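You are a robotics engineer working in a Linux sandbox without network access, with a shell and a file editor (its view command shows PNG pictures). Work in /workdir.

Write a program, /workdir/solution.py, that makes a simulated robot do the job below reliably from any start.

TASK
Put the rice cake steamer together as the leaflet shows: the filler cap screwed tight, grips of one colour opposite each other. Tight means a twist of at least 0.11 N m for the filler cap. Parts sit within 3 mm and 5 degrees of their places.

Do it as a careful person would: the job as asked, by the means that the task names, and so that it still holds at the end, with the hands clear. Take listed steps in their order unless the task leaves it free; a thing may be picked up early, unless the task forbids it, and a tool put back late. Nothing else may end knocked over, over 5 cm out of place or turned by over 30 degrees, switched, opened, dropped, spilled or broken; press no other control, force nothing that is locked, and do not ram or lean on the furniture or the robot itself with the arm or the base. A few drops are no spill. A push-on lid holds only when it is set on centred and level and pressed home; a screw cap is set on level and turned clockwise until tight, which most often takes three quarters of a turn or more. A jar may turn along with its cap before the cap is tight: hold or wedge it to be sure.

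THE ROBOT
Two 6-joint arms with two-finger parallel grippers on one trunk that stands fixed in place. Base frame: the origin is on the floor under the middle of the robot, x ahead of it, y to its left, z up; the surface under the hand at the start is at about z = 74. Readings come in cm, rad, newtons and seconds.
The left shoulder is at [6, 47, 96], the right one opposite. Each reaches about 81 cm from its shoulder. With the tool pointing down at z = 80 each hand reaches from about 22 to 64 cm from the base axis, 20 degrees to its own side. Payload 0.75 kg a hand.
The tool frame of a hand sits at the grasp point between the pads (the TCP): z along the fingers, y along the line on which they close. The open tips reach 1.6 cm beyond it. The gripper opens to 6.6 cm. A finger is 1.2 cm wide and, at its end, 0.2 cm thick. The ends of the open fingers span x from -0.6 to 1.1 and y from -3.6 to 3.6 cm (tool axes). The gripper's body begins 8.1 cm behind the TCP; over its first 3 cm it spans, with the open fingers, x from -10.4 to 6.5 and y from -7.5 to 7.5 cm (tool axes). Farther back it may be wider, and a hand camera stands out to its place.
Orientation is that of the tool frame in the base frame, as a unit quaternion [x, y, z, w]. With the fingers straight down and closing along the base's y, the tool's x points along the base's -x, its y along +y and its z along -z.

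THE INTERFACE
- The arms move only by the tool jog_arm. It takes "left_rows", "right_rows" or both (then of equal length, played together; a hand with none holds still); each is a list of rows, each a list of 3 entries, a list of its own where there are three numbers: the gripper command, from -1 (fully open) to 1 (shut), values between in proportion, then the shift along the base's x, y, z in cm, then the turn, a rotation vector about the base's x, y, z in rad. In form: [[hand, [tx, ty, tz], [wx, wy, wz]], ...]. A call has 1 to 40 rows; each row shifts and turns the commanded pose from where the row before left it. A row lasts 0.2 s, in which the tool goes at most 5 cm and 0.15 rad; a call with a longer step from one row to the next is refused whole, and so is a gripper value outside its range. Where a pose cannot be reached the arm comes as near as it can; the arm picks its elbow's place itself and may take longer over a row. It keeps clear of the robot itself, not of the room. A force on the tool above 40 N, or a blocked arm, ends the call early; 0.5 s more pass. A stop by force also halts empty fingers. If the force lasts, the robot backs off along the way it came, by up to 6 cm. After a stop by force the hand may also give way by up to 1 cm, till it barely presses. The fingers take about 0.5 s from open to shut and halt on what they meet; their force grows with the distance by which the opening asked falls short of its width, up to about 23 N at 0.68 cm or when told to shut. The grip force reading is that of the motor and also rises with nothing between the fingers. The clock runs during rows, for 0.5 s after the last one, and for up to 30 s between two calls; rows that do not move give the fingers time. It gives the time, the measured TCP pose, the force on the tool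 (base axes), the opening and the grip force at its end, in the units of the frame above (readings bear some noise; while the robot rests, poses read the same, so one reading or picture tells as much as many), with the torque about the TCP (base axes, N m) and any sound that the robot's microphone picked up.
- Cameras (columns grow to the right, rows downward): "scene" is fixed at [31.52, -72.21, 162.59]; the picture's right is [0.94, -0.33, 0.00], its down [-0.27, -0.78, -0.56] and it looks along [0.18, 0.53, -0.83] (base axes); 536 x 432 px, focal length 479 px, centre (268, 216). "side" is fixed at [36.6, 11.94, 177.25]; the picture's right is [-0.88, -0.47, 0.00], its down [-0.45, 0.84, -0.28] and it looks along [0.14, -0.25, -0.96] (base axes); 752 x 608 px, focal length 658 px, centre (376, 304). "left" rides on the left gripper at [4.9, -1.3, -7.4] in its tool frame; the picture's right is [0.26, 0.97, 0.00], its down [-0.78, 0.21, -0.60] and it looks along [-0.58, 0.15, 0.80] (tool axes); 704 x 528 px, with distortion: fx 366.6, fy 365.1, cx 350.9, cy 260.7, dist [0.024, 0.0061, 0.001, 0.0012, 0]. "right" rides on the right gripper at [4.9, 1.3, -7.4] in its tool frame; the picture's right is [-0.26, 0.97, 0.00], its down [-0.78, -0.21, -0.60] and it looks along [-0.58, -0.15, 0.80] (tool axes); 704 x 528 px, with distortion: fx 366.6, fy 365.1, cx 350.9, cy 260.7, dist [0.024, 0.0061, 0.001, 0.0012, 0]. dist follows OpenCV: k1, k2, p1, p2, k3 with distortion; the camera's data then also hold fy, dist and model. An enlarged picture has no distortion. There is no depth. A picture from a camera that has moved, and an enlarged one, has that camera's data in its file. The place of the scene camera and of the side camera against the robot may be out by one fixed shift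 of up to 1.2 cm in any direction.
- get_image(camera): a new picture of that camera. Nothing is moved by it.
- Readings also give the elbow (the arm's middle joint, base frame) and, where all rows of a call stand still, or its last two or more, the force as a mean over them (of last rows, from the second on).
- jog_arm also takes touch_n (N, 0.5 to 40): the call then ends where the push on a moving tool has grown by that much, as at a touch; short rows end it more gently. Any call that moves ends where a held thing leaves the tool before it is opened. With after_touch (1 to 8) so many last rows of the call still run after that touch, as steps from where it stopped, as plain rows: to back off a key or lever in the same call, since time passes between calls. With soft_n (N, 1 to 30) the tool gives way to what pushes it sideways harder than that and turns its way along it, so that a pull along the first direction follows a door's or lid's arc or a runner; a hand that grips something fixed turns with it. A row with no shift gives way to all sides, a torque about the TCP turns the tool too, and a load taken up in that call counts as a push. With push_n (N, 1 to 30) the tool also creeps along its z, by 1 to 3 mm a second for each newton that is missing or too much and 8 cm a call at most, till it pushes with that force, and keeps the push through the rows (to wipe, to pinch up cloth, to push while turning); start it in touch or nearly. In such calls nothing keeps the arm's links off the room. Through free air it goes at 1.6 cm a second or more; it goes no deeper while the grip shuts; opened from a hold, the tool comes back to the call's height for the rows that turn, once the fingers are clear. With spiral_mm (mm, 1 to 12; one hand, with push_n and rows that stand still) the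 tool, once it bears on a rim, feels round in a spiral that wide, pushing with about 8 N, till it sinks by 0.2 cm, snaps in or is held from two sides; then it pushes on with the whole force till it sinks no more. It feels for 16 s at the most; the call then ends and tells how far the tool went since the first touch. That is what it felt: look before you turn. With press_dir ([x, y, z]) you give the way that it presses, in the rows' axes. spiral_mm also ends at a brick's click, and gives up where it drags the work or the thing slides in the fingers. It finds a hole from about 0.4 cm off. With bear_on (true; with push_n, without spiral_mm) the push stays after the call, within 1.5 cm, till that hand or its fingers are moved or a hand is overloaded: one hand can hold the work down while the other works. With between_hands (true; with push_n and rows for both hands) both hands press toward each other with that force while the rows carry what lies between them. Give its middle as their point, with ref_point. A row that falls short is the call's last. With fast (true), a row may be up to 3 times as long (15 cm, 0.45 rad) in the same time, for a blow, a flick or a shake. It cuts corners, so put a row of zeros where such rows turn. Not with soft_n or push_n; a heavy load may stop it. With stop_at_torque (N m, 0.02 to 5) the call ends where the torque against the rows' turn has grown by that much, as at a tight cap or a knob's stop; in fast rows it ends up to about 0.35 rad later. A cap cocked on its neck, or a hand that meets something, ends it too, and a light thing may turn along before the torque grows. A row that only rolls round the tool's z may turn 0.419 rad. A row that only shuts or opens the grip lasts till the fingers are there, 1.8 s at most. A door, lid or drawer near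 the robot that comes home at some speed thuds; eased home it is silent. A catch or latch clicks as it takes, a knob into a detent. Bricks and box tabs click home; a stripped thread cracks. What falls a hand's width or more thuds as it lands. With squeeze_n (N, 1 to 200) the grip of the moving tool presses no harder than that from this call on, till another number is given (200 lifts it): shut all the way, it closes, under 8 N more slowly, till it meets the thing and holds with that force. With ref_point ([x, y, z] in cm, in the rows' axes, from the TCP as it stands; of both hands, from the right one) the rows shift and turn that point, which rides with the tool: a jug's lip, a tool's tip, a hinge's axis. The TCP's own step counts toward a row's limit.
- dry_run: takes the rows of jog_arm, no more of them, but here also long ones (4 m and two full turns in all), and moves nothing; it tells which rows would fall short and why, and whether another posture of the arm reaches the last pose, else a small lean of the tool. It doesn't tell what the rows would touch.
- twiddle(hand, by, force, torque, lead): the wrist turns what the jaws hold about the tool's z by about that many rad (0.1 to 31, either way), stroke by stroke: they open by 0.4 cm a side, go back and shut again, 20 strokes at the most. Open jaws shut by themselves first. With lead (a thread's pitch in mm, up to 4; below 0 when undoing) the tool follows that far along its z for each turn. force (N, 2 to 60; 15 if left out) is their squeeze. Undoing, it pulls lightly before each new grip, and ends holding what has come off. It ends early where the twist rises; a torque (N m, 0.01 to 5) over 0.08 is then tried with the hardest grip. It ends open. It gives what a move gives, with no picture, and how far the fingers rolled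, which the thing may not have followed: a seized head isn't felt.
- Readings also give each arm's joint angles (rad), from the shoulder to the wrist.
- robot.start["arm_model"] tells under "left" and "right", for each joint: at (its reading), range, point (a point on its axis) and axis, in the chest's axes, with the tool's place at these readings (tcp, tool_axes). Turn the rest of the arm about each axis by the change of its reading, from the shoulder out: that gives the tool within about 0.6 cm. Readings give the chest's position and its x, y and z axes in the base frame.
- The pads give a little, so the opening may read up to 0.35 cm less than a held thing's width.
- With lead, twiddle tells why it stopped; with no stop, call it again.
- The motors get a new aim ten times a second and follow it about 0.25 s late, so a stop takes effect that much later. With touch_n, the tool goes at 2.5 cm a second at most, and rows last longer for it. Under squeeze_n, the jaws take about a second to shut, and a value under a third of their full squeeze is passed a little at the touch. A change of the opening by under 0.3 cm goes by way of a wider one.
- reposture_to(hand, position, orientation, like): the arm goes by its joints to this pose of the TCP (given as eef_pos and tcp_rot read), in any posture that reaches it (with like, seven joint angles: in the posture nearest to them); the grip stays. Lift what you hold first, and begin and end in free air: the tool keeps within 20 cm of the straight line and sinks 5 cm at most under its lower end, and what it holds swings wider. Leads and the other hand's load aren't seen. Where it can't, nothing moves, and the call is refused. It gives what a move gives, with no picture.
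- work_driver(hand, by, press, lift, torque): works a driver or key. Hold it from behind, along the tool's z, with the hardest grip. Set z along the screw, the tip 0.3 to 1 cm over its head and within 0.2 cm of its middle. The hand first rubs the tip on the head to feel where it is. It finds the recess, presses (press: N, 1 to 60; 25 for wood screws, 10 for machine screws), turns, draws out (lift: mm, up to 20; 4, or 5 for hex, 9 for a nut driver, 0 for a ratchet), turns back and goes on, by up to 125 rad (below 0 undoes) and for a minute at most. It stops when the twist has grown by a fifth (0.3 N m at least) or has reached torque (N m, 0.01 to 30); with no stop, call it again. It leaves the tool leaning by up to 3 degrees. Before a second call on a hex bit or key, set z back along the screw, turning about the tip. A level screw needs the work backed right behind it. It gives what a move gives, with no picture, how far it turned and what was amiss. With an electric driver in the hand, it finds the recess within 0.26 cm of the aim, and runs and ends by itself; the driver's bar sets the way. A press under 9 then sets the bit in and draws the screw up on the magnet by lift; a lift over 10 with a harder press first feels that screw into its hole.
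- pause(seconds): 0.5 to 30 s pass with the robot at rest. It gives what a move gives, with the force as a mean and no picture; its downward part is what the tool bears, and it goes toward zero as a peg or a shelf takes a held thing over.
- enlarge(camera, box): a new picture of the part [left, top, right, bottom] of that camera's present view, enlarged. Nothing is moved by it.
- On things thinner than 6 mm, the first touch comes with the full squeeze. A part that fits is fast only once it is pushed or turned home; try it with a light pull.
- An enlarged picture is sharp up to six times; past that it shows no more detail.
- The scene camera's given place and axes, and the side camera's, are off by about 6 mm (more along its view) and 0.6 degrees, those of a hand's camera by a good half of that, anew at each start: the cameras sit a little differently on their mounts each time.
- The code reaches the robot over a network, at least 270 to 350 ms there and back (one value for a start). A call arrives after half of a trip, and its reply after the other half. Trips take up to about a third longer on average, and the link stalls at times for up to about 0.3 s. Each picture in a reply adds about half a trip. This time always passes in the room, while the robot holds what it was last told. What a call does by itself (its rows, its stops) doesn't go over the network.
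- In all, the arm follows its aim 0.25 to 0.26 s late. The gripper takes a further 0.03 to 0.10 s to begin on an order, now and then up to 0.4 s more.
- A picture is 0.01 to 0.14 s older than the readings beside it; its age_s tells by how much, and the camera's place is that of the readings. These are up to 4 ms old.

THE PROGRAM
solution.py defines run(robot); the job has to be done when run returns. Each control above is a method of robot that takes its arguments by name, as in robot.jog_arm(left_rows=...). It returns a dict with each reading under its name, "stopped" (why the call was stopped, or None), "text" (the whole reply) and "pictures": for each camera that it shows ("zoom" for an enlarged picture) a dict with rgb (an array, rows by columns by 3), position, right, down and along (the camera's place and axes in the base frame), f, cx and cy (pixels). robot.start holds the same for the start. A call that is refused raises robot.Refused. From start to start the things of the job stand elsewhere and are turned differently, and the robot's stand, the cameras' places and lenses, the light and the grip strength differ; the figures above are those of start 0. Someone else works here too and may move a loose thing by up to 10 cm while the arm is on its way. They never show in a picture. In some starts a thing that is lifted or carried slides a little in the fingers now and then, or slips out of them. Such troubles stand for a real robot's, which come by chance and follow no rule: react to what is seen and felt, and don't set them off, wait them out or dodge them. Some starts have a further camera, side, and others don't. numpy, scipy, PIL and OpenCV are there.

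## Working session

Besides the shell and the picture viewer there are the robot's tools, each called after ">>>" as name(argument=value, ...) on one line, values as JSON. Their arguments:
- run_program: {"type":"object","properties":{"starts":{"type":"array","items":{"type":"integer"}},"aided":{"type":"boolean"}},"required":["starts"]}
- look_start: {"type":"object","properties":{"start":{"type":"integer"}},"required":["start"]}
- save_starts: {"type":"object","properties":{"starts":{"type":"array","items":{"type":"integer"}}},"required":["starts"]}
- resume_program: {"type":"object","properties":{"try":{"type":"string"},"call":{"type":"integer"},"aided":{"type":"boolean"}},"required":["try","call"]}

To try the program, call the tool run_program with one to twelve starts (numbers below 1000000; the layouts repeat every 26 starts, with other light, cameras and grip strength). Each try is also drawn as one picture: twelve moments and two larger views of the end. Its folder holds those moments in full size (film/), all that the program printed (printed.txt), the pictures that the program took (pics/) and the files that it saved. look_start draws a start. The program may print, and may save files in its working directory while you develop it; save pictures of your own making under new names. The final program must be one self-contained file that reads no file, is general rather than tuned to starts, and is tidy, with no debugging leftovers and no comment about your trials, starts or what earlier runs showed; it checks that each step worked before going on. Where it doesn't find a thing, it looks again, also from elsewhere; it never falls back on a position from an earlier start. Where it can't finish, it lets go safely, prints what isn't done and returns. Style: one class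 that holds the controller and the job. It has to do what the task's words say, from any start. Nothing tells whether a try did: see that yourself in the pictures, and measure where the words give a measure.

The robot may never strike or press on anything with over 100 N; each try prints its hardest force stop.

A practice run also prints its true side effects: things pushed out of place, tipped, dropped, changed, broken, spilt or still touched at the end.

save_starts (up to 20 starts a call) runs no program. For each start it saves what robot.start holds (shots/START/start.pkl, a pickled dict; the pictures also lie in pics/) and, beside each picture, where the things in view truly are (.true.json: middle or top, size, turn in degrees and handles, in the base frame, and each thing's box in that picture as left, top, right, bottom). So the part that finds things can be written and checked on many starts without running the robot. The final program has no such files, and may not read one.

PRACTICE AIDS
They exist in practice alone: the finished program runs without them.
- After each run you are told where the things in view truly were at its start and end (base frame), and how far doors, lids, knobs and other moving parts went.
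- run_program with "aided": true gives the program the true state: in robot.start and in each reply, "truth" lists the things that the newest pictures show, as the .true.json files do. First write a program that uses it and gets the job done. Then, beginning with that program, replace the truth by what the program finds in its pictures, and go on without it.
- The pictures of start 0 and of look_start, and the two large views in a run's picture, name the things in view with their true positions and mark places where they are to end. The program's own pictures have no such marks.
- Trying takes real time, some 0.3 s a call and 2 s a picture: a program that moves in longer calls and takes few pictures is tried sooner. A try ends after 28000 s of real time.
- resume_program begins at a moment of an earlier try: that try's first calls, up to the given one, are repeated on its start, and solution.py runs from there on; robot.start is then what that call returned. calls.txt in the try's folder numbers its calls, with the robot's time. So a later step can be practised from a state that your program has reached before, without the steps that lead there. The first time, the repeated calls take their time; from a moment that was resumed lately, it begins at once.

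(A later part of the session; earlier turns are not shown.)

```bash
cd /workdir && ls && ls runs | tail -20 && wc -l src/*.py && cat build.sh
```

```text
__pycache__
an1.py
an10.py
an11.py
an2.py
an3.py
an4.py
an5.py
an6.py
an7.py
an8.py
an9.py
base0.py
build.sh
data.py
dims.py
dims2.py
dump.py
e1.py
e2.py
e3.py
e4.py
kin0.py
lay.py
lay2.py
lay3.py
mk.sh
mock.py
mont.py
pics
plan0.py
plan1.py
runs
rv.py
shots
solution.py
src
src_old3
start0
t1.py
t2.py
t3.py
tmp
v1.py
v10.py
v11.py
v12.py
v13.py
v14.py
v15.py
v16.py
v17.py
v18.py
v19.py
v2.py
v20.py
v3.py
v4.py
v5.py
v6.py
v7.py
v8.py
v9.py
vis0.py
vt.py
008_start9
009_start6
009_start9
010_start3
010_start6
010_start9
011_start26
011_start27
011_start28
011_start30
011_start31
011_start33
011_start34
011_start36
011_start37
011_start38
013_start0
013_start10
013_start3
013_start6
  246 src/a_head.py
  422 src/b_vision.py
  842 src/c_ctrl.py
   81 src/dev.py
 1591 total
#!/bin/bash
# usage: build.sh [dev]
cd /workdir
if [ -z "$1" ]; then
  cat src/a_head.py src/b_vision.py src/c_ctrl.py > solution.py
  printf '\n\ndef run(robot):\n    Steamer(robot).work()\n' >> solution.py
else
  cat src/a_head.py src/b_vision.py src/c_ctrl.py src/dev.py > solution.py
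fi
python -m py_compile solution.py && wc solution.py
```

```bash
cd /workdir && cat src/a_head.py
```

```text
"""Assemble the rice cake steamer with two soft arms and their hand cameras.

Lengths are in cm, angles in rad. A thing's place is the middle of its foot.
"""
from copy import copy, deepcopy
from itertools import chain, product
from types import SimpleNamespace as Record

import cv2
import numpy as np
from numpy.linalg import norm
from scipy import ndimage, optimize
from scipy.sparse.csgraph import dijkstra
from scipy.spatial import cKDTree
from scipy.spatial.transform import Rotation

TABLE, TABLE_WIDTH, LEAFLET_EDGE = 74.0, 130.0, 74.5
UP = np.array([0.0, 0.0, 1.0])
MIDDLE = np.array([46.0, 0.0, TABLE])  # both hands reach here

# radius, height: the outline. width: what the fingers close on. tip: how high over the
# foot the fingertips stay. pad: how far beyond the TCP the part's axis crosses the pads.
SHAPES = {
    'pot': Record(radius=9.8, height=8.5, bore=9.27),
    'guard': Record(radius=9.1, height=2.6, width=1.76, tip=0.75, pad=0.8),
    'lid': Record(radius=9.8, height=5.8, width=2.4, tip=2.15, pad=1.1),
    'cap': Record(radius=1.75, height=1.9, width=3.5, tip=0.35, pad=0.8),
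    'seal': Record(radius=1.9, height=1.2, width=3.8, tip=0.2, pad=1.1, bore=1.0),
    'tube': Record(radius=1.4, height=12.0, width=2.8, tip=9.4, pad=0.2, bore=1.0),
    'grip': Record(radius=1.85, height=5.5, width=3.7, tip=3.3, pad=0.4, bore=1.45),
    'nozzle': Record(radius=0.9, height=4.47, bore=0.615),
    'neck': Record(radius=1.2, height=1.74, bore=0.935),
}
LEDGE, GUARD_PLATE = 4.6, 0.42
SPIGOT, LID_PLATE, FLANGE_TOP, NECK_TOP = 1.0, 1.33, 2.0, 3.07
NOZZLE_CIRCLE, NOZZLE_RADIUS, FLANGE_RADIUS, NECK_BORE = 5.8, 0.9, 1.66, 0.935
GUARD_DOTS, DOT_RADIUS = ((2.8, 8), (5.0, 16), (7.2, 24)), 0.17
RACK_BOARD, PEG_TOP, CAP_SEAT, CHAMFER = 1.2, 79.0, 2.6, 0.12

JOINTS = [0, 1, 3, 4, 5, 6]
WRIST_TO_TOOL = np.array([[0.0, 0.0, 1.0], [0.0, 1.0, 0.0], [-1.0, 0.0, 0.0]])
FULL_OPENING, FINGER_END = 6.6, 1.6
ERROR_SPREAD = np.array([0.03, 0.012, 0.012, 0.08, 0.04, 0.05, 0.7, 0.4, 0.35, 0.005, 0.007] + [0.3, 0.25, 0.4] + [0.005] * 3)
STRETCH = 59.6  # greatest distance from shoulder to wrist that is asked for

# kind, colour, how many
PARTS = (('cap', None, 1), ('grip', 'green', 2), ('grip', 'purple', 2), ('tube', None, 4),
         ('pot', None, 1), ('lid', None, 1), ('guard', None, 1), ('seal', None, 4))
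# Tool poses to survey from: reach, height, and in degrees the bearing toward the middle, swing and tilt.
SURVEY = ((30, 113, 60, 0, -8), (30, 113, 40, 0, -8), (30, 113, 20, 0, -8), (30, 113, 8, -20, -8),
          (30, 113, -24, 0, -8), (45, 104, -12, -25, -10), (45, 104, 7, -30, -10), (48, 102, 10, 35, 0),
          (42, 108, 22, -30, 12), (48, 102, 36, 30, -12), (46, 104, 52, -20, 5))
# Tool poses about a disc to calibrate from: how far short of it, height, swing and tilt.
CLOSE_UPS = ((12, 98, 0, 0), (10, 96, 1.0, 0), (10, 96, -1.0, 0), (7, 92, 0, 0.5), (8, 92, 0.5, 0.25), (8, 92, -0.5, 0.25))
OVERLOOKS = ((12, 103, 0, 0), (14, 105, 0.6, 0.1), (14, 105, -0.6, 0.1))
INSTALL_TILTS, HOP_TILTS = (0, 10, 20, 28), (0, 10, 20, 28, 36, 44, 50)
# What it costs, a hop being about 3, to leave a part so far from the right shoulder.
COST_OF_REACH = (30, 38, 54, 62, 64, 68, 72, 100), (2.0, 0.0, 0.0, 2.0, 4.0, 5.0, 10.0, 20.0)
GUARD_REACH, WORK_REACH, HOOK_DEPTH, LONGEST_PUSH = 63.0, 57.5, 2.2, 15.0
SHOULDER_LIMIT, WRIST_LIMIT, ROLL_LIMIT = 1.2, 2.1, 2.85
TIGHT_TWIST, CAP_PUSH, SCREW_STEP = 0.18, 10.0, 0.05
PLAY_TO_TAKE, PLAY_TO_LEAVE = 1.7, 1.0  # how much wider than a part the fingers open
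STILL = np.zeros(3), np.zeros(3)


# ---------------------------------------------------------------- geometry

def rot(vector):
    return cv2.Rodrigues(np.asarray(vector, float))[0]


def rotvec(matrix):
    return Rotation.from_matrix(matrix).as_rotvec()


def turn(axis, angle):
    """Rotation about the x (0), y (1) or z (2) axis."""
    c, s = np.cos(angle), np.sin(angle)
    return np.array([[[1, 0, 0], [0, c, -s], [0, s, c]],
                     [[c, 0, s], [0, 1, 0], [-s, 0, c]],
                     [[c, -s, 0], [s, c, 0], [0, 0, 1]]][axis])


def orient(azimuth, tilt=0.0):
    """Tool axes with the fingers down, leaning out by tilt toward azimuth; the jaws close level."""
    return turn(2, azimuth) @ turn(1, np.pi / 2 - tilt) @ WRIST_TO_TOOL


def bearing(vector):
    return np.arctan2(vector[1], vector[0])


def heading(angle):
    return np.stack([np.cos(angle), np.sin(angle), np.zeros_like(angle)], -1)


def ring(radius, z, count, phase=0.0):
    return radius * heading(phase + np.arange(count) * 2 * np.pi / count) + z * UP


def apart(a, b):
    """Level distance."""
    return norm(a[..., :2] - b[..., :2], axis=-1)


def off_segment(point, a, b):
    """Level distance of a point from the segments a-b."""
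    way, to = (b - a)[..., :2], (point - a)[..., :2]
    share = np.clip((way * to).sum(-1) / ((way * way).sum(-1) + 1e-9), 0, 1)
    return norm(to - share[..., None] * way, axis=-1)


def make_thing(kind, colour, p):
    return Record(kind=kind, colour=colour, p=p, axes=np.eye(3), seat=None, capped=False, lost=False)


def cheapest(plans):
    return min(filter(None, plans), key=lambda plan: plan.cost, default=None)


def berth(thing):
    """How far a loose thing has to stay from the middle of the pot or of a disc."""
    return SHAPES['pot'].radius + SHAPES[thing.kind].radius + (3.5 if thing.kind == 'grip' else 1.5)


def nozzles(lid):
    """Where the four nozzles stand on the lid's plate."""
    return lid.p + ring(NOZZLE_CIRCLE, LID_PLATE, 4) @ lid.axes.T


# ---------------------------------------------------------------- the arm

def make_arm(model, chest):
    """Link lengths from the arm model; a mirrored arm's joints are given the usual signs."""
    side = np.sign(model['axis'][0][2])
    sign = np.array([side, 1, 1, side, 1, side])
    point, at = np.array(model['point']) + chest, np.array(model['at'])[JOINTS] * sign
    shoulder, elbow, wrist = point[1], point[3], point[5]
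    upper = elbow - shoulder
    return Record(
        shoulder=shoulder, lean=np.eye(3), offsets=np.zeros(6), upper=norm(upper), fore=norm(wrist - elbow),
        hand=norm(np.array(model['tcp']) + chest - wrist),
        rise=np.arctan2(upper[2], upper @ heading(at[0])) + at[1])


def set_errors(arm, errors):
    """Sets how the real arm differs from the ideal one: joint zeros, its base's pose, its camera's mount."""
    arm.errors, arm.offsets = errors, errors[:6]
    arm.shoulder, arm.lean = arm.ideal.shoulder + errors[6:9], rot([*errors[9:11], 0])
    arm.mount = arm.ideal.mount[0] + errors[11:14], rot(errors[14:]) @ arm.ideal.mount[1]


def elbow_of(arm, q):
    q = q + arm.offsets
    rise = arm.rise - q[1]
    return arm.shoulder + arm.upper * arm.lean @ (np.cos(rise) * heading(q[0]) + np.sin(rise) * UP)


def forward(arm, q):
    elbow, q = elbow_of(arm, q), q + arm.offsets
    fore = arm.lean @ turn(2, q[0]) @ turn(1, q[1] + q[2] - np.pi / 2)
    R = fore @ turn(0, q[3]) @ turn(1, q[4]) @ turn(0, q[5]) @ WRIST_TO_TOOL
    return elbow + arm.fore * fore[:, 0] + arm.hand * R[:, 2], R


def inverse(arm, p, R):
    """Joint angles with the elbow up; a wrist out of reach is drawn in."""
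    w = (p - arm.hand * R[:, 2] - arm.shoulder) @ arm.lean
    d = min(norm(w), arm.upper + arm.fore - 0.02)
    pitch = np.arctan2(w[2], np.hypot(w[0], w[1]))
    upper = pitch + np.arccos((d * d + arm.upper ** 2 - arm.fore ** 2) / (2 * d * arm.upper))
    fore = pitch - np.arccos((d * d + arm.fore ** 2 - arm.upper ** 2) / (2 * d * arm.fore))
    M = (arm.lean @ turn(2, bearing(w)) @ turn(1, -fore)).T @ R @ WRIST_TO_TOOL.T
    way = -1 if M[2, 0] > 0 else 1
    return np.array([bearing(w), arm.rise - upper, np.pi / 2 - fore - arm.rise + upper,
                     np.arctan2(way * M[1, 0], -way * M[2, 0]), way * np.arccos(np.clip(M[0, 0], -1, 1)),
                     np.arctan2(way * M[0, 1], way * M[0, 2])]) - arm.offsets


def strain(arm, p, R):
    """A cost that grows as the arm nears its full stretch or its limits, or its wrist gets straight."""
    stretch, q = norm(p - arm.hand * R[:, 2] - arm.shoulder), inverse(arm, p, R)
    if stretch > STRETCH or q[1] > SHOULDER_LIMIT or not 0.2 < q[4] < WRIST_LIMIT:
        return np.inf
    return 0.25 * max(stretch - 56.5, 0) ** 2 + 3 * max(0.45 - q[4], 0)


def within_reach(arm, p, R):
    """The same TCP place, drawn in toward the shoulder if the wrist cannot get there."""
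    w = p - arm.hand * R[:, 2] - arm.shoulder
    out = np.hypot(w[0], w[1]) - np.sqrt(STRETCH ** 2 - w[2] ** 2)
    return p - max(out, 0.0) * heading(bearing(w))


def droop(arm, q):
    """Per joint, how far it hangs off its aim, and the half-width of its friction band."""
    p, R = forward(arm, q)
    out = [(at - arm.shoulder) @ heading(q[0]) for at in (elbow_of(arm, q), p - arm.hand * R[:, 2], p)]
    load = 0.094 * out[0] + 0.092 * out[1] + 0.035 * out[2]
    sag = np.array([0, 0.0036 * load, 0.003, 0, 0, 0])
    band = np.array([0.0025, 0.0095 + 0.00145 * load, 0.008, 0.0025, 0.0037, 0.004])
    return sag, band


def hand_outline(opening):
    """Points on the fingers, the gripper's body and its cameras, in the tool frame."""
    points = []
    for back in np.arange(0.0, 9.8, 1.2):
        for side in (-1, 1):
            for x in (-0.55 - 0.04 * back, 0.55 + 0.24 * back):
                for y in (0.0, 0.25 + 0.2 * back, 0.25 + 0.4 * back):
                    points.append((x, side * (opening / 2 + y), FINGER_END - back))
    for z, wide in ((-8.1, 5.5), (-11.1, 5.5), (-15.0, 3.0), (-20.0, 3.0)):
        points += [(x, y, z) for x in (-3.0, -1.0, 1.0, 3.0) for y in np.linspace(-wide, wide, 7)]
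    points += [(x, y, z) for x in np.linspace(-10.4, -4.5, 4) for y in (-2.4, 0, 2.4) for z in (-8.1, -12)]
    points += [(x, y, z) for x in (3.8, 5.2, 6.5) for y in (-2.6, -1, 1, 2.6) for z in (-7.2, -10.5)]
    return np.array(points)


def gaps(points, solids):
    """Least distance of the points from each upright hollow cylinder (x, y, bore, radius, top)."""
    d = np.hypot(points[:, :1] - solids[:, 0], points[:, 1:2] - solids[:, 1])
    beside, above = np.maximum(d - solids[:, 3], solids[:, 2] - d), points[:, 2:] - solids[:, 4]
    return np.where((beside > 0) & (above > 0), np.hypot(beside, above), np.maximum(beside, above)).min(0)


def solids_of(thing):
    x, y, z = thing.p
    shape = SHAPES[thing.kind]
    if thing.kind == 'pot':
        return [(x, y, shape.bore, shape.radius, z + shape.height)]
    if thing.kind == 'guard':
        return [(x, y, -9, shape.radius, z + GUARD_PLATE), (x, y, -9, shape.width / 2, z + shape.height)]
    if thing.kind == 'lid':
        return [(x, y, -9, shape.radius, z + LID_PLATE), (x, y, -9, shape.width / 2, z + NECK_TOP)] + [
            (n[0], n[1], -9, NOZZLE_RADIUS, z + shape.height) for n in nozzles(thing)]
    return [(x, y, -9, shape.radius, z + shape.height)]


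def underside(kind):
    """Points on a carried thing that may meet something, about its foot."""
    radius = SHAPES[kind].radius
    if radius > 5:
        return np.vstack([ring(r, 0, int(4 * r)) for r in (radius, 0.7 * radius, 0.35 * radius)])
    return np.vstack([ring(radius, z, 8) for z in (0, SHAPES[kind].height / 2)])
```

```bash
cd /workdir && cat src/b_vision.py
```

```text
# ---------------------------------------------------------------- seeing

def ramp(value, low, high):
    return np.clip((value - low) / (high - low), 0, 1)


# Each cue is a function of log(red/green), log(blue/green) and log brightness, with the
# table's colour taken as grey. It falls by 1 or more across a clear edge of its kind.
CUES = {
    'red': lambda u, v, light: ramp(u - np.maximum(v, 0), 0.3, 0.6),
    'green': lambda u, v, light: ramp(-u, 0.25, 0.5),
    'purple': lambda u, v, light: ramp(v, 0.4, 0.7),
    'yellow': lambda u, v, light: ramp(v, -0.1, -0.3) * ramp(abs(u + 0.03), 0.2, 0.12),
    'brass': lambda u, v, light: ramp(v, -0.05, -0.3),
    'metal': lambda u, v, light: ramp(v - u, 0.04, 0.18) * ramp(abs(u + v), 0.35, 0.2),
    'dark': lambda u, v, light: -light / 0.55,
    'bright': lambda u, v, light: light / 0.25,
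}


def cue(name, colour):
    red, green, blue = np.moveaxis(np.log(colour[..., :3] + 8), -1, 0)
    return CUES[name](red - green, blue - green, (red + green + blue) / 3)


def marks_of(thing, detail=True):
    """What shows of a thing, as (cue, radius, low, high, centres) in its own frame.

    A mark is the outline of a cylinder, of a hole (radius below 0) or of a flat disc.
    """
    shape, middle = SHAPES[thing.kind], np.zeros((1, 3))
    radius, top = shape.radius, shape.height
    if thing.kind == 'pot':
        marks = [('bright', radius, top, top), ('dark', shape.bore, top, top), ('metal', radius, top, top)]
    elif thing.kind == 'guard':
        marks = [('metal', radius, GUARD_PLATE, GUARD_PLATE), ('dark', shape.width / 2, GUARD_PLATE, top - CHAMFER)]
        if detail:
            dots = np.vstack([ring(r, 0, count) for r, count in GUARD_DOTS])
            marks.append(('dark', DOT_RADIUS, GUARD_PLATE, GUARD_PLATE, dots))
    elif thing.kind == 'lid':
        marks = [('metal', radius, LID_PLATE, LID_PLATE)]
        if not thing.capped:
            marks += [('dark', NECK_BORE, NECK_TOP, NECK_TOP), ('brass', FLANGE_RADIUS, LID_PLATE, FLANGE_TOP)]
        if detail:
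            marks.append(('dark', SHAPES['nozzle'].bore, top, top, ring(NOZZLE_CIRCLE, 0, 4)))
    elif thing.kind in ('nozzle', 'neck'):
        marks = [('dark', shape.bore, top, top)]
    elif thing.kind == 'cap':
        marks = [('red', radius, CHAMFER / 2, top)]
    elif thing.kind == 'seal':
        marks = [('dark', radius, CHAMFER, top), ('dark', -shape.bore, CHAMFER, top)]
    elif thing.kind == 'tube':
        marks = [('dark', shape.bore, top, top), ('yellow', radius, CHAMFER, top), ('bright', radius, top, top)]
    else:
        marks = [(thing.colour, radius, CHAMFER, top), ('dark', shape.bore, top, top)]
    if thing.seat and thing.kind in ('seal', 'grip'):
        marks = marks[:1]
    return [(*mark, middle)[:5] for mark in marks]


def contour(mark, eye, density):
    """Samples of a mark as seen from each eye (thing's frame): point, outward, along, shows."""
    _, radius, low, high, centres = mark
    sign, radius = np.sign(radius), abs(radius)
    count = int(np.clip(density * np.sqrt(radius), 4, 4 * density))
    out = np.tile(ring(1.0, 0, count, 0.1), (len(centres), 1))
    rim = np.repeat(centres, count, 0) + radius * out
    sight = eye[:, None] - rim
    facing = sign * (sight * out).sum(-1) > 0
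    if low == high:
        parts = [(rim + high * UP, out, np.cross(UP, out), sight[..., 2] > high + 0.15 * norm(sight, axis=-1))]
    else:
        parts = []
        for z, other, way in ((high, low, 1), (low, high, -1)):
            shows = facing != (way * (sight[..., 2] - z) > 0)
            if sign < 0:
                through = rim + sight * ((other - z) / (sight[..., 2:] - z + 1e-6))
                shows &= apart(through, centres[0]) < radius
            parts.append((rim + z * UP, (sign * out + way * UP) / 2 ** 0.5, np.cross(UP, out), shows))
        if sign > 0 and high - low > radius:
            levels = np.linspace(low, high, int(density * np.sqrt(high - low) / 4) + 2)[1:-1]
            distance = np.hypot(eye[:, :1], eye[:, 1:2])
            spread = np.arccos(np.minimum(radius / (distance + 1e-6), 1)) * np.repeat([-1, 1], len(levels))
            side = heading(np.arctan2(eye[:, 1:2], eye[:, :1]) + spread)
            parts.append((radius * side + np.tile(levels, 2)[:, None] * UP, side, UP, distance + 0 * spread > radius))
    vectors = [np.concatenate([np.broadcast_to(part[k], part[3].shape + (3,)) for part in parts], 1)
               for k in range(3)]
    return *vectors, np.concatenate([part[3] for part in parts], 1)


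def project(view, points):
    x = (points - view.eye) @ view.axes
    depth = np.maximum(x[..., 2], 0.2)
    x, y = np.clip(x[..., 0] / depth, -3, 3), np.clip(x[..., 1] / depth, -3, 3)
    k1, k2, p1, p2, _ = view.dist
    r2 = x * x + y * y
    k = 1 + r2 * (k1 + k2 * np.minimum(r2, 2))
    return np.stack([x * k + 2 * p1 * x * y + p2 * (r2 + 2 * x * x),
                     y * k + 2 * p2 * x * y + p1 * (r2 + 2 * y * y)], -1) * view.focal + view.centre


def colours(view, pixels):
    """Balanced red, green and blue at rows of pixels, and last whether the view is clear there."""
    found = cv2.remap(view.image, pixels.astype(np.float32), None, cv2.INTER_LINEAR)
    return found * np.float32([*view.arm.balance, 1])


def cover(view, points, margin):
    """Marks the outline of a convex body, given in pixels, as not clear."""
    hull = cv2.convexHull(np.clip(points, -9000, 9000).astype(np.int32))
    hidden = cv2.fillConvexPoly(np.zeros(view.image.shape[:2], np.uint8), hull, 1)
    view.image[cv2.polylines(hidden, [hull], True, 1, 2 * margin) > 0, 3] = 0


def camera_of(picture):
    axes = np.array([picture[key] for key in ('right', 'down', 'along')]).T
    return np.array(picture['position']), Rotation.from_matrix(axes).as_matrix()


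def make_view(arm, picture, opening):
    """A hand camera's picture with the fingers masked, and the motor angles at which it was taken."""
    rgb = cv2.GaussianBlur(np.float32(picture['rgb']), (0, 0), 0.6)
    eye, axes = camera_of(picture)
    R = axes @ arm.ideal.mount[1].T
    view = Record(
        arm=arm, q=inverse(arm.ideal, eye - R @ arm.ideal.mount[0], R),
        image=np.dstack([rgb, np.ones(rgb.shape[:2], np.float32)]),
        focal=np.array([picture['f'], picture.get('fy', picture['f'])]),
        centre=np.array([picture['cx'], picture['cy']]) - 0.5, dist=picture.get('dist', np.zeros(5)))
    view.eye, view.axes = arm.mount
    for side in (-1, 1):
        tip, root = (project(view, np.array([(x, side * (opening / 2 + y), FINGER_END - back)
                                             for x in (-0.55, 0.55 + 0.3 * back) for y in (0, 0.25 + 0.5 * back)]))
                     for back in (0, 5))
        cover(view, np.vstack([tip, tip + 8 * (root - tip)]), 7)
    place_camera(view)
    return view


def altered(record, **changes):
    return Record(**{**vars(record), **changes})


def place_camera(view):
    view.p, view.R = forward(view.arm, view.q)
    view.eye, view.axes = view.p + view.R @ view.arm.mount[0], view.R @ view.arm.mount[1]


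def blocked(points, eye, solids):
    """Which points an upright cylinder (x, y, bore, radius, top) hides from the eye."""
    hidden = np.zeros(points.shape[:-1], bool)
    sight = eye - points
    level = (sight[..., :2] ** 2).sum(-1) + 1e-9
    for x, y, bore, radius, top in solids:
        to = np.array([x, y]) - points[..., :2]
        middle = (to * sight[..., :2]).sum(-1) / level
        half = middle ** 2 - ((to ** 2).sum(-1) - radius ** 2) / level
        enter, leave = middle - np.sqrt(abs(half)), middle + np.sqrt(abs(half))
        share = np.where(enter > 0, enter, leave if bore > 0 else 0)
        hidden |= (half > 0) & (leave > 0) & (share < 1) & (points[..., 2] + share * sight[..., 2] < top - 0.1)
    return hidden


def match(view, marks, places, axes, reach, density=12, solids=()):
    """For each pose of a thing, how well its marks fit the picture, and how much of them is in view.

    The picture is compared at reach inside and outside each edge.
    """
    axes = np.broadcast_to(axes, places.shape + (3,))
    eye = np.einsum('hi,hij->hj', view.eye - places, axes)
    total, seen, whole = np.zeros((3, len(places)))
    for mark in marks:
        point, out, _, shows = contour(mark, eye, density)
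        step = min(reach, 0.6 * abs(mark[1]), 0.25 if mark[0] == 'bright' else reach)
        inner, outer = (places[:, None] + (point + way * step * out) @ axes.swapaxes(1, 2) for way in (-1, 1))
        inside, outside = colours(view, project(view, inner)), colours(view, project(view, outer))
        clear = shows & (inside[..., 3] + outside[..., 3] > 1.99) & ~blocked(outer, view.eye, solids)
        weight = 1 / np.sqrt(shows.sum(1) + 1.0)
        total += weight * (clear * np.clip(cue(mark[0], inside) - cue(mark[0], outside), -0.3, 1)).sum(1)
        seen += weight * clear.sum(1)
        whole += weight * shows.sum(1)
    return total / (seen + 1e-6), seen / (whole + 1e-6)


def edges(view, marks, p, axes, span, solids=()):
    """Looks across each sample of the marks for its edge, up to span pixels off.

    Gives the samples (thing's frame), their normals and edge pixels, and which were found.
    """
    steps = np.arange(-span - 3, span + 3.1, 0.5)
    found = []
    for mark in marks:
        point, out, along, shows = (part[0] for part in contour(mark, ((view.eye - p) @ axes)[None], 30))
        point, out, along = point[shows], out[shows], along[shows]
        if not len(point):
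            continue
        at, outward, ahead = (project(view, p + (point + 0.02 * way) @ axes.T) for way in (0, out, along))
        normal = (ahead - at)[:, ::-1] * [1, -1]
        normal *= (np.sign(((outward - at) * normal).sum(1)) / (norm(normal, axis=1) + 1e-9))[:, None]
        profile = colours(view, at[:, None] + steps[:, None] * normal[:, None])
        value, slope = cue(mark[0], profile), norm(profile[:, 2:, :3] - profile[:, :-2, :3], axis=-1)
        fall = np.clip(value[:, :-8] - value[:, 8:], 0, 1)[:, 1:-1]
        peak = (slope[:, 4:-4] >= slope[:, 3:-5]) & (slope[:, 4:-4] > slope[:, 5:-3])
        merit = peak * (fall > 0.3) * fall * np.sqrt(slope[:, 4:-4]) / (1 + (steps[5:-5] / span) ** 2)
        rows, best = np.arange(len(at)), merit.argmax(1) + 4
        before, top, after = (slope[rows, best + k] for k in (-1, 0, 1))
        offset = steps[best + 1] + 0.25 * np.clip((after - before) / (2 * top - before - after + 1e-6), -1, 1)
        clear = (profile[:, len(steps) // 2 - 6:len(steps) // 2 + 7, 3].min(1) > 0.99)
        clear &= ~blocked(p + (point + 0.1 * out) @ axes.T, view.eye, solids)
        hit = (merit.max(1) > 0) & (profile[rows, best + 4, 3] > 0.99)
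        found.append((point[clear], normal[clear], (at + offset[:, None] * normal)[clear], hit[clear]))
    return [np.concatenate(part) for part in zip(*found)] or [np.zeros((0, k)) for k in (3, 2, 2)] + [np.zeros(0, bool)]


def nudge(p, axes, change, frame, pivot):
    """Poses shifted by change[..., :3] and turned by change[..., 3:] about the pivot, in the frame's axes."""
    turned = Rotation.from_rotvec(change[..., 3:] @ frame.T).as_matrix()
    return pivot + turned @ (p - pivot) + change[..., :3] @ frame.T, turned @ axes


def fit(view, marks, p, axes, spread, frame=np.eye(3), pivot=None, solids=(), spans=(6, 3, 2)):
    """Draws a pose onto the edges in the picture. spread: how far each shift and turn may go.

    The result has the pose, the share of the edges in view that agree, and their count.
    """
    pivot, free = p if pivot is None else pivot, np.flatnonzero(spread)
    scale, x = np.eye(6)[free] * spread, np.zeros(len(free))
    for span in spans:
        point, normal, pixel, hit = edges(view, marks, *nudge(p, axes, x @ scale, frame, pivot), span, solids)

        def misses(x):
            place, turned = nudge(p, axes, x @ scale, frame, pivot)
            return ((project(view, place + point @ turned.T) - pixel) * normal).sum(1)[hit]

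        if hit.sum() < 8:
            return Record(p=p, axes=axes, share=0.0, count=0)
        for _ in range(4):
            miss = misses(x)
            slope = np.array([misses(x + 1e-3 * unit) - miss for unit in np.eye(len(x))]) / 1e-3
            weight = 1 / (1 + (miss / (0.25 * span)) ** 2)
            x = x - np.linalg.solve((slope * weight) @ slope.T + np.eye(len(x)), slope @ (weight * miss) + x)
    good = (abs(misses(x)) < 1.2).sum()
    place, turned = nudge(p, axes, x @ scale, frame, pivot)
    return Record(p=place, axes=turned, share=good / len(hit), count=good)


def scan(view, marks, p, axes, reach, widths, frame=np.eye(3), pivot=None, solids=()):
    """The best pose on a grid of changes. widths: {index of a shift or turn: (half-width, step)}."""
    grid = np.meshgrid(*(step * np.arange(-round(half / step), round(half / step) + 1)
                         for half, step in widths.values()))
    change = np.zeros((grid[0].size, 6))
    change[:, list(widths)] = np.stack([values.ravel() for values in grid], 1)
    places, turned = nudge(p, axes, change, frame, p if pivot is None else pivot)
    score, seen = match(view, marks, places, turned, reach, 10, solids)
    best = (score * ramp(seen, 0.0, 0.3)).argmax()
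    return Record(p=places[best], axes=turned[best], score=score[best], seen=seen[best])


def measure(view, thing, within, solids=(), rise=0.0, lean=0.0):
    """The pose of a thing that stands within some distance of where it is thought to be."""
    step = max(0.15, within / 12)
    found = scan(view, marks_of(thing, False), thing.p, thing.axes, 0.25, {0: (within, step), 1: (within, step)},
                 solids=solids)
    spread, turns = [0.5, 0.5, rise, lean, lean, 0], {'guard': (np.pi / 8, 0.015), 'lid': (np.pi / 4, 0.04)}
    pose = fit(view, marks_of(thing, False), found.p, found.axes, spread, solids=solids)
    if thing.kind in turns:
        pose = scan(view, marks_of(thing)[-1:], pose.p, pose.axes, 0.25,
                    {0: (0.24, 0.12), 1: (0.24, 0.12), 5: turns[thing.kind]}, solids=solids)
        pose = fit(view, marks_of(thing), pose.p, pose.axes, spread[:5] + [0.1], solids=solids, spans=(3, 2))
    pose.score, pose.seen = found.score, found.seen
    return pose


def measure_held(view, thing, hold):
    """The pose of a part between the fingers, where it can slide and pivot about the line of the pads."""
    p, axes = view.p + view.R @ hold.foot, view.R @ hold.axes
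    about = dict(frame=view.R, pivot=view.p + SHAPES[thing.kind].pad * view.R[:, 2])
    marks, spread = marks_of(thing), [0.2, 0.08, 0.15, 0.005, 0.03, 0.02]
    if thing.kind in ('cap', 'tube', 'grip'):
        view = altered(view, image=np.dstack([view.image[..., :3], np.ones_like(view.image[..., 3])]))
    found = scan(view, marks, p, axes, 0.15, {0: (0.8, 0.16), 2: (0.8, 0.2), 4: (0.16, 0.04)}, **about)
    kept, slid = (fit(view, marks, *start, spread, spans=(12, 6, 3), **about)
                  for start in ((p, axes), (found.p, found.axes)))
    return slid if slid.count > 1.1 * kept.count + 2 else kept


def measure_seated(view, thing, entry, solids):
    """The pose of a part that should be in its seat, but may be stuck up to entry higher or askew.

    The result's limit is the lean at which the part cannot be seated.
    """
    if SHAPES[thing.kind].radius > 5:
        return altered(measure(view, thing, 1.0, solids, rise=0.6, lean=0.1), limit=0.035)
    marks, lean = marks_of(thing), 0.03 * (thing.kind == 'tube')
    found = scan(view, marks, thing.p + entry / 2 * UP, np.eye(3), 0.2, {2: (entry / 2 + 0.3, 0.1)}, solids=solids)
    return altered(fit(view, marks, found.p, found.axes, [0.04, 0.04, 0.3, lean, lean, 0], solids=solids), limit=0.08)


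def level_grid(low, high, step, z):
    x, y = np.meshgrid(np.arange(low[0], high[0], step), np.arange(low[1], high[1], step))
    return np.c_[x.ravel(), y.ravel(), np.full(x.size, z)]


def detect(view, thing, places, least=0.5):
    """Where among the places (a fine level grid) something like the thing stands upright, best first."""
    marks = marks_of(thing, detail=False)
    name, radius, _, top, centres = marks[0]
    kept = []
    for first in range(0, len(places), 20000):
        part = places[first:first + 20000]
        score, seen = match(view, [(name, radius, top, top, centres)], part, np.eye(3), 0.35, 3)
        kept.append(part[(score > 0.3) & (seen > 0.45)])
    places = np.vstack(kept)[:30000]
    if not len(places):
        return []
    score, seen = match(view, marks, places, np.eye(3), 0.3)
    score, found = score * ramp(seen, 0.2, 0.6), []
    while score.max() > least and len(found) < 8:
        found.append(Record(p=places[score.argmax()], score=score.max(), seen=seen[score.argmax()]))
        score[apart(places, found[-1].p) < 1.5 * SHAPES[thing.kind].radius] = 0
    return found


def find(views, thing, places, count, solids):
    """The places, at most so many, where all views together show such a thing clear of the solids."""
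    radius = SHAPES[thing.kind].radius
    places = np.array([f.p for view in views for f in detect(view, thing, places[apart(places, view.eye) < 62], 0.4)])
    if not len(places):
        return []
    total, weights = np.zeros((2, len(places)))
    for view in views:
        score, seen = match(view, marks_of(thing, False), places, np.eye(3), 0.3, solids=solids)
        weight = ramp(seen, 0.3, 0.9) * np.minimum(30 / norm(places - view.eye, axis=1), 1) ** 2
        total, weights = total + score * weight, weights + weight
    score, found = total / (weights + 0.15), []
    score[(apart(places[:, None], solids[:, :2]) - solids[:, 3]).min(1) < radius - 0.6] = 0
    while score.max() > 0.38 and len(found) < count:
        found.append(places[score.argmax()])
        score[apart(places, found[-1]) < 1.7 * radius] = 0
    return found


def white_balance(views):
    """The gains that make the table grey."""
    places = level_grid((42, -45), (72, 45), 1.0, TABLE)[None]
    found = np.vstack([cv2.remap(view.image, np.float32(project(view, places)), None, cv2.INTER_LINEAR)[0]
                       for view in views])
    found = np.log(found[found[:, 3] > 0.99, :3] + 1)
    return np.exp(np.median(found.mean(1, keepdims=True) - found, 0))


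def table_edge(views, start, outward, along):
    """How far the table's colour goes on from a line (start + along) in the direction outward."""
    steps = np.arange(0, 60, 0.5)
    places = start + steps[:, None, None] * outward + along
    found = np.hstack([colours(view, project(view, places)) * (apart(places, view.eye) < 55)[..., None]
                       for view in views])
    logs = np.log(found[..., :3] + 8)
    grey = norm(logs - logs.mean(-1, keepdims=True), axis=-1) < 0.07
    clear = found[..., 3] > 0.99
    ended = (grey & clear).sum(1) <= 0.35 * clear.sum(1)
    return steps[np.argmax(np.r_[ended[:-2] & ended[1:-1], True])]


def sightings_of(view, thing, p, axes=np.eye(3)):
    """Rays, in the camera's axes, to the landmarks of a thing that the view shows at p."""
    if thing.kind == 'guard':
        points, error = ring(GUARD_DOTS[-1][0], GUARD_PLATE, 8), 0.0012
    elif thing.kind == 'lid':
        points, error = ring(NOZZLE_CIRCLE, SHAPES['lid'].height, 4), 0.002
    else:
        points, error = [SHAPES[thing.kind].height * (0.5 if thing.kind in ('cap', 'seal') else 1) * UP], 0.003
    foot = TABLE + RACK_BOARD * (thing.kind == 'tube')
    return [Record(view=view, label=f'{thing.kind} {thing.colour}', height=foot + point[2], error=error,
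                   ray=(p + axes @ point - view.eye) @ view.axes) for point in points]


def calibrate(arms, views, sightings, tolerances):
    """Finds the arms' errors with which all views agree on where the landmarks are.

    Sightings are paired with their nearest likes, under ever tighter tolerances; the tool
    is taken to be within some millimetres of where it reads. Gives the typical miss.
    """
    rays, heights, errors = (np.array([getattr(s, key) for s in sightings]) for key in ('ray', 'height', 'error'))
    source = np.array([[view is s.view for view in views].index(True) for s in sightings])
    labels, errors = np.array([s.label for s in sightings]), errors * norm(rays, axis=1)
    read = np.array([forward(view.arm.ideal, view.q)[0] for view in views])

    def landmarks(x):
        for arm, part in zip(arms, x.reshape(len(arms), -1)):
            set_errors(arm, part * ERROR_SPREAD)
        for view in views:
            place_camera(view)
        eyes = np.array([view.eye for view in views])[source]
        ways = np.einsum('nij,nj->ni', np.array([view.axes for view in views])[source], rays)
        return eyes + ways * ((heights - eyes[:, 2]) / ways[:, 2])[:, None]

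    def misses(x):
        places = landmarks(x)
        return np.r_[((places[a] - places[b])[:, :2] / spread).ravel(), np.ravel([view.p for view in views] - read)]

    x = np.concatenate([arm.errors / ERROR_SPREAD for arm in arms])
    for tolerance in tolerances:
        places = landmarks(x)
        distance = apart(places[:, None], places[None]) + 1e3 * (labels[:, None] != labels[None])
        nearest = np.zeros(distance.shape, bool)
        for index in np.unique(source):
            members = np.flatnonzero(source == index)
            nearest[np.arange(len(places)), members[distance[:, members].argmin(1)]] = True
        paired = nearest & nearest.T & (distance < 3 * tolerance + 0.3)
        a, b = np.nonzero(np.triu(paired, 1))
        spread = np.sqrt(errors[a] ** 2 + errors[b] ** 2 + (tolerance / 2) ** 2)[:, None]
        for _ in range(3):
            miss = misses(x)
            slope = np.array([misses(x + 1e-3 * unit) - miss for unit in np.eye(len(x))]) / 1e-3
            trust = 4 / paired.sum(1)[a] / (1 + (miss[:2 * len(a)].reshape(-1, 2) ** 2).sum(1) / 2)
            weight = np.r_[np.repeat(trust, 2), np.full(read.size, 30 / len(views))]
            x = x - np.linalg.solve((slope * weight) @ slope.T + np.eye(len(x)), slope @ (weight * miss) + x)
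    places = landmarks(x)
    return np.median(apart(places[a], places[b])) if len(a) else np.inf
```

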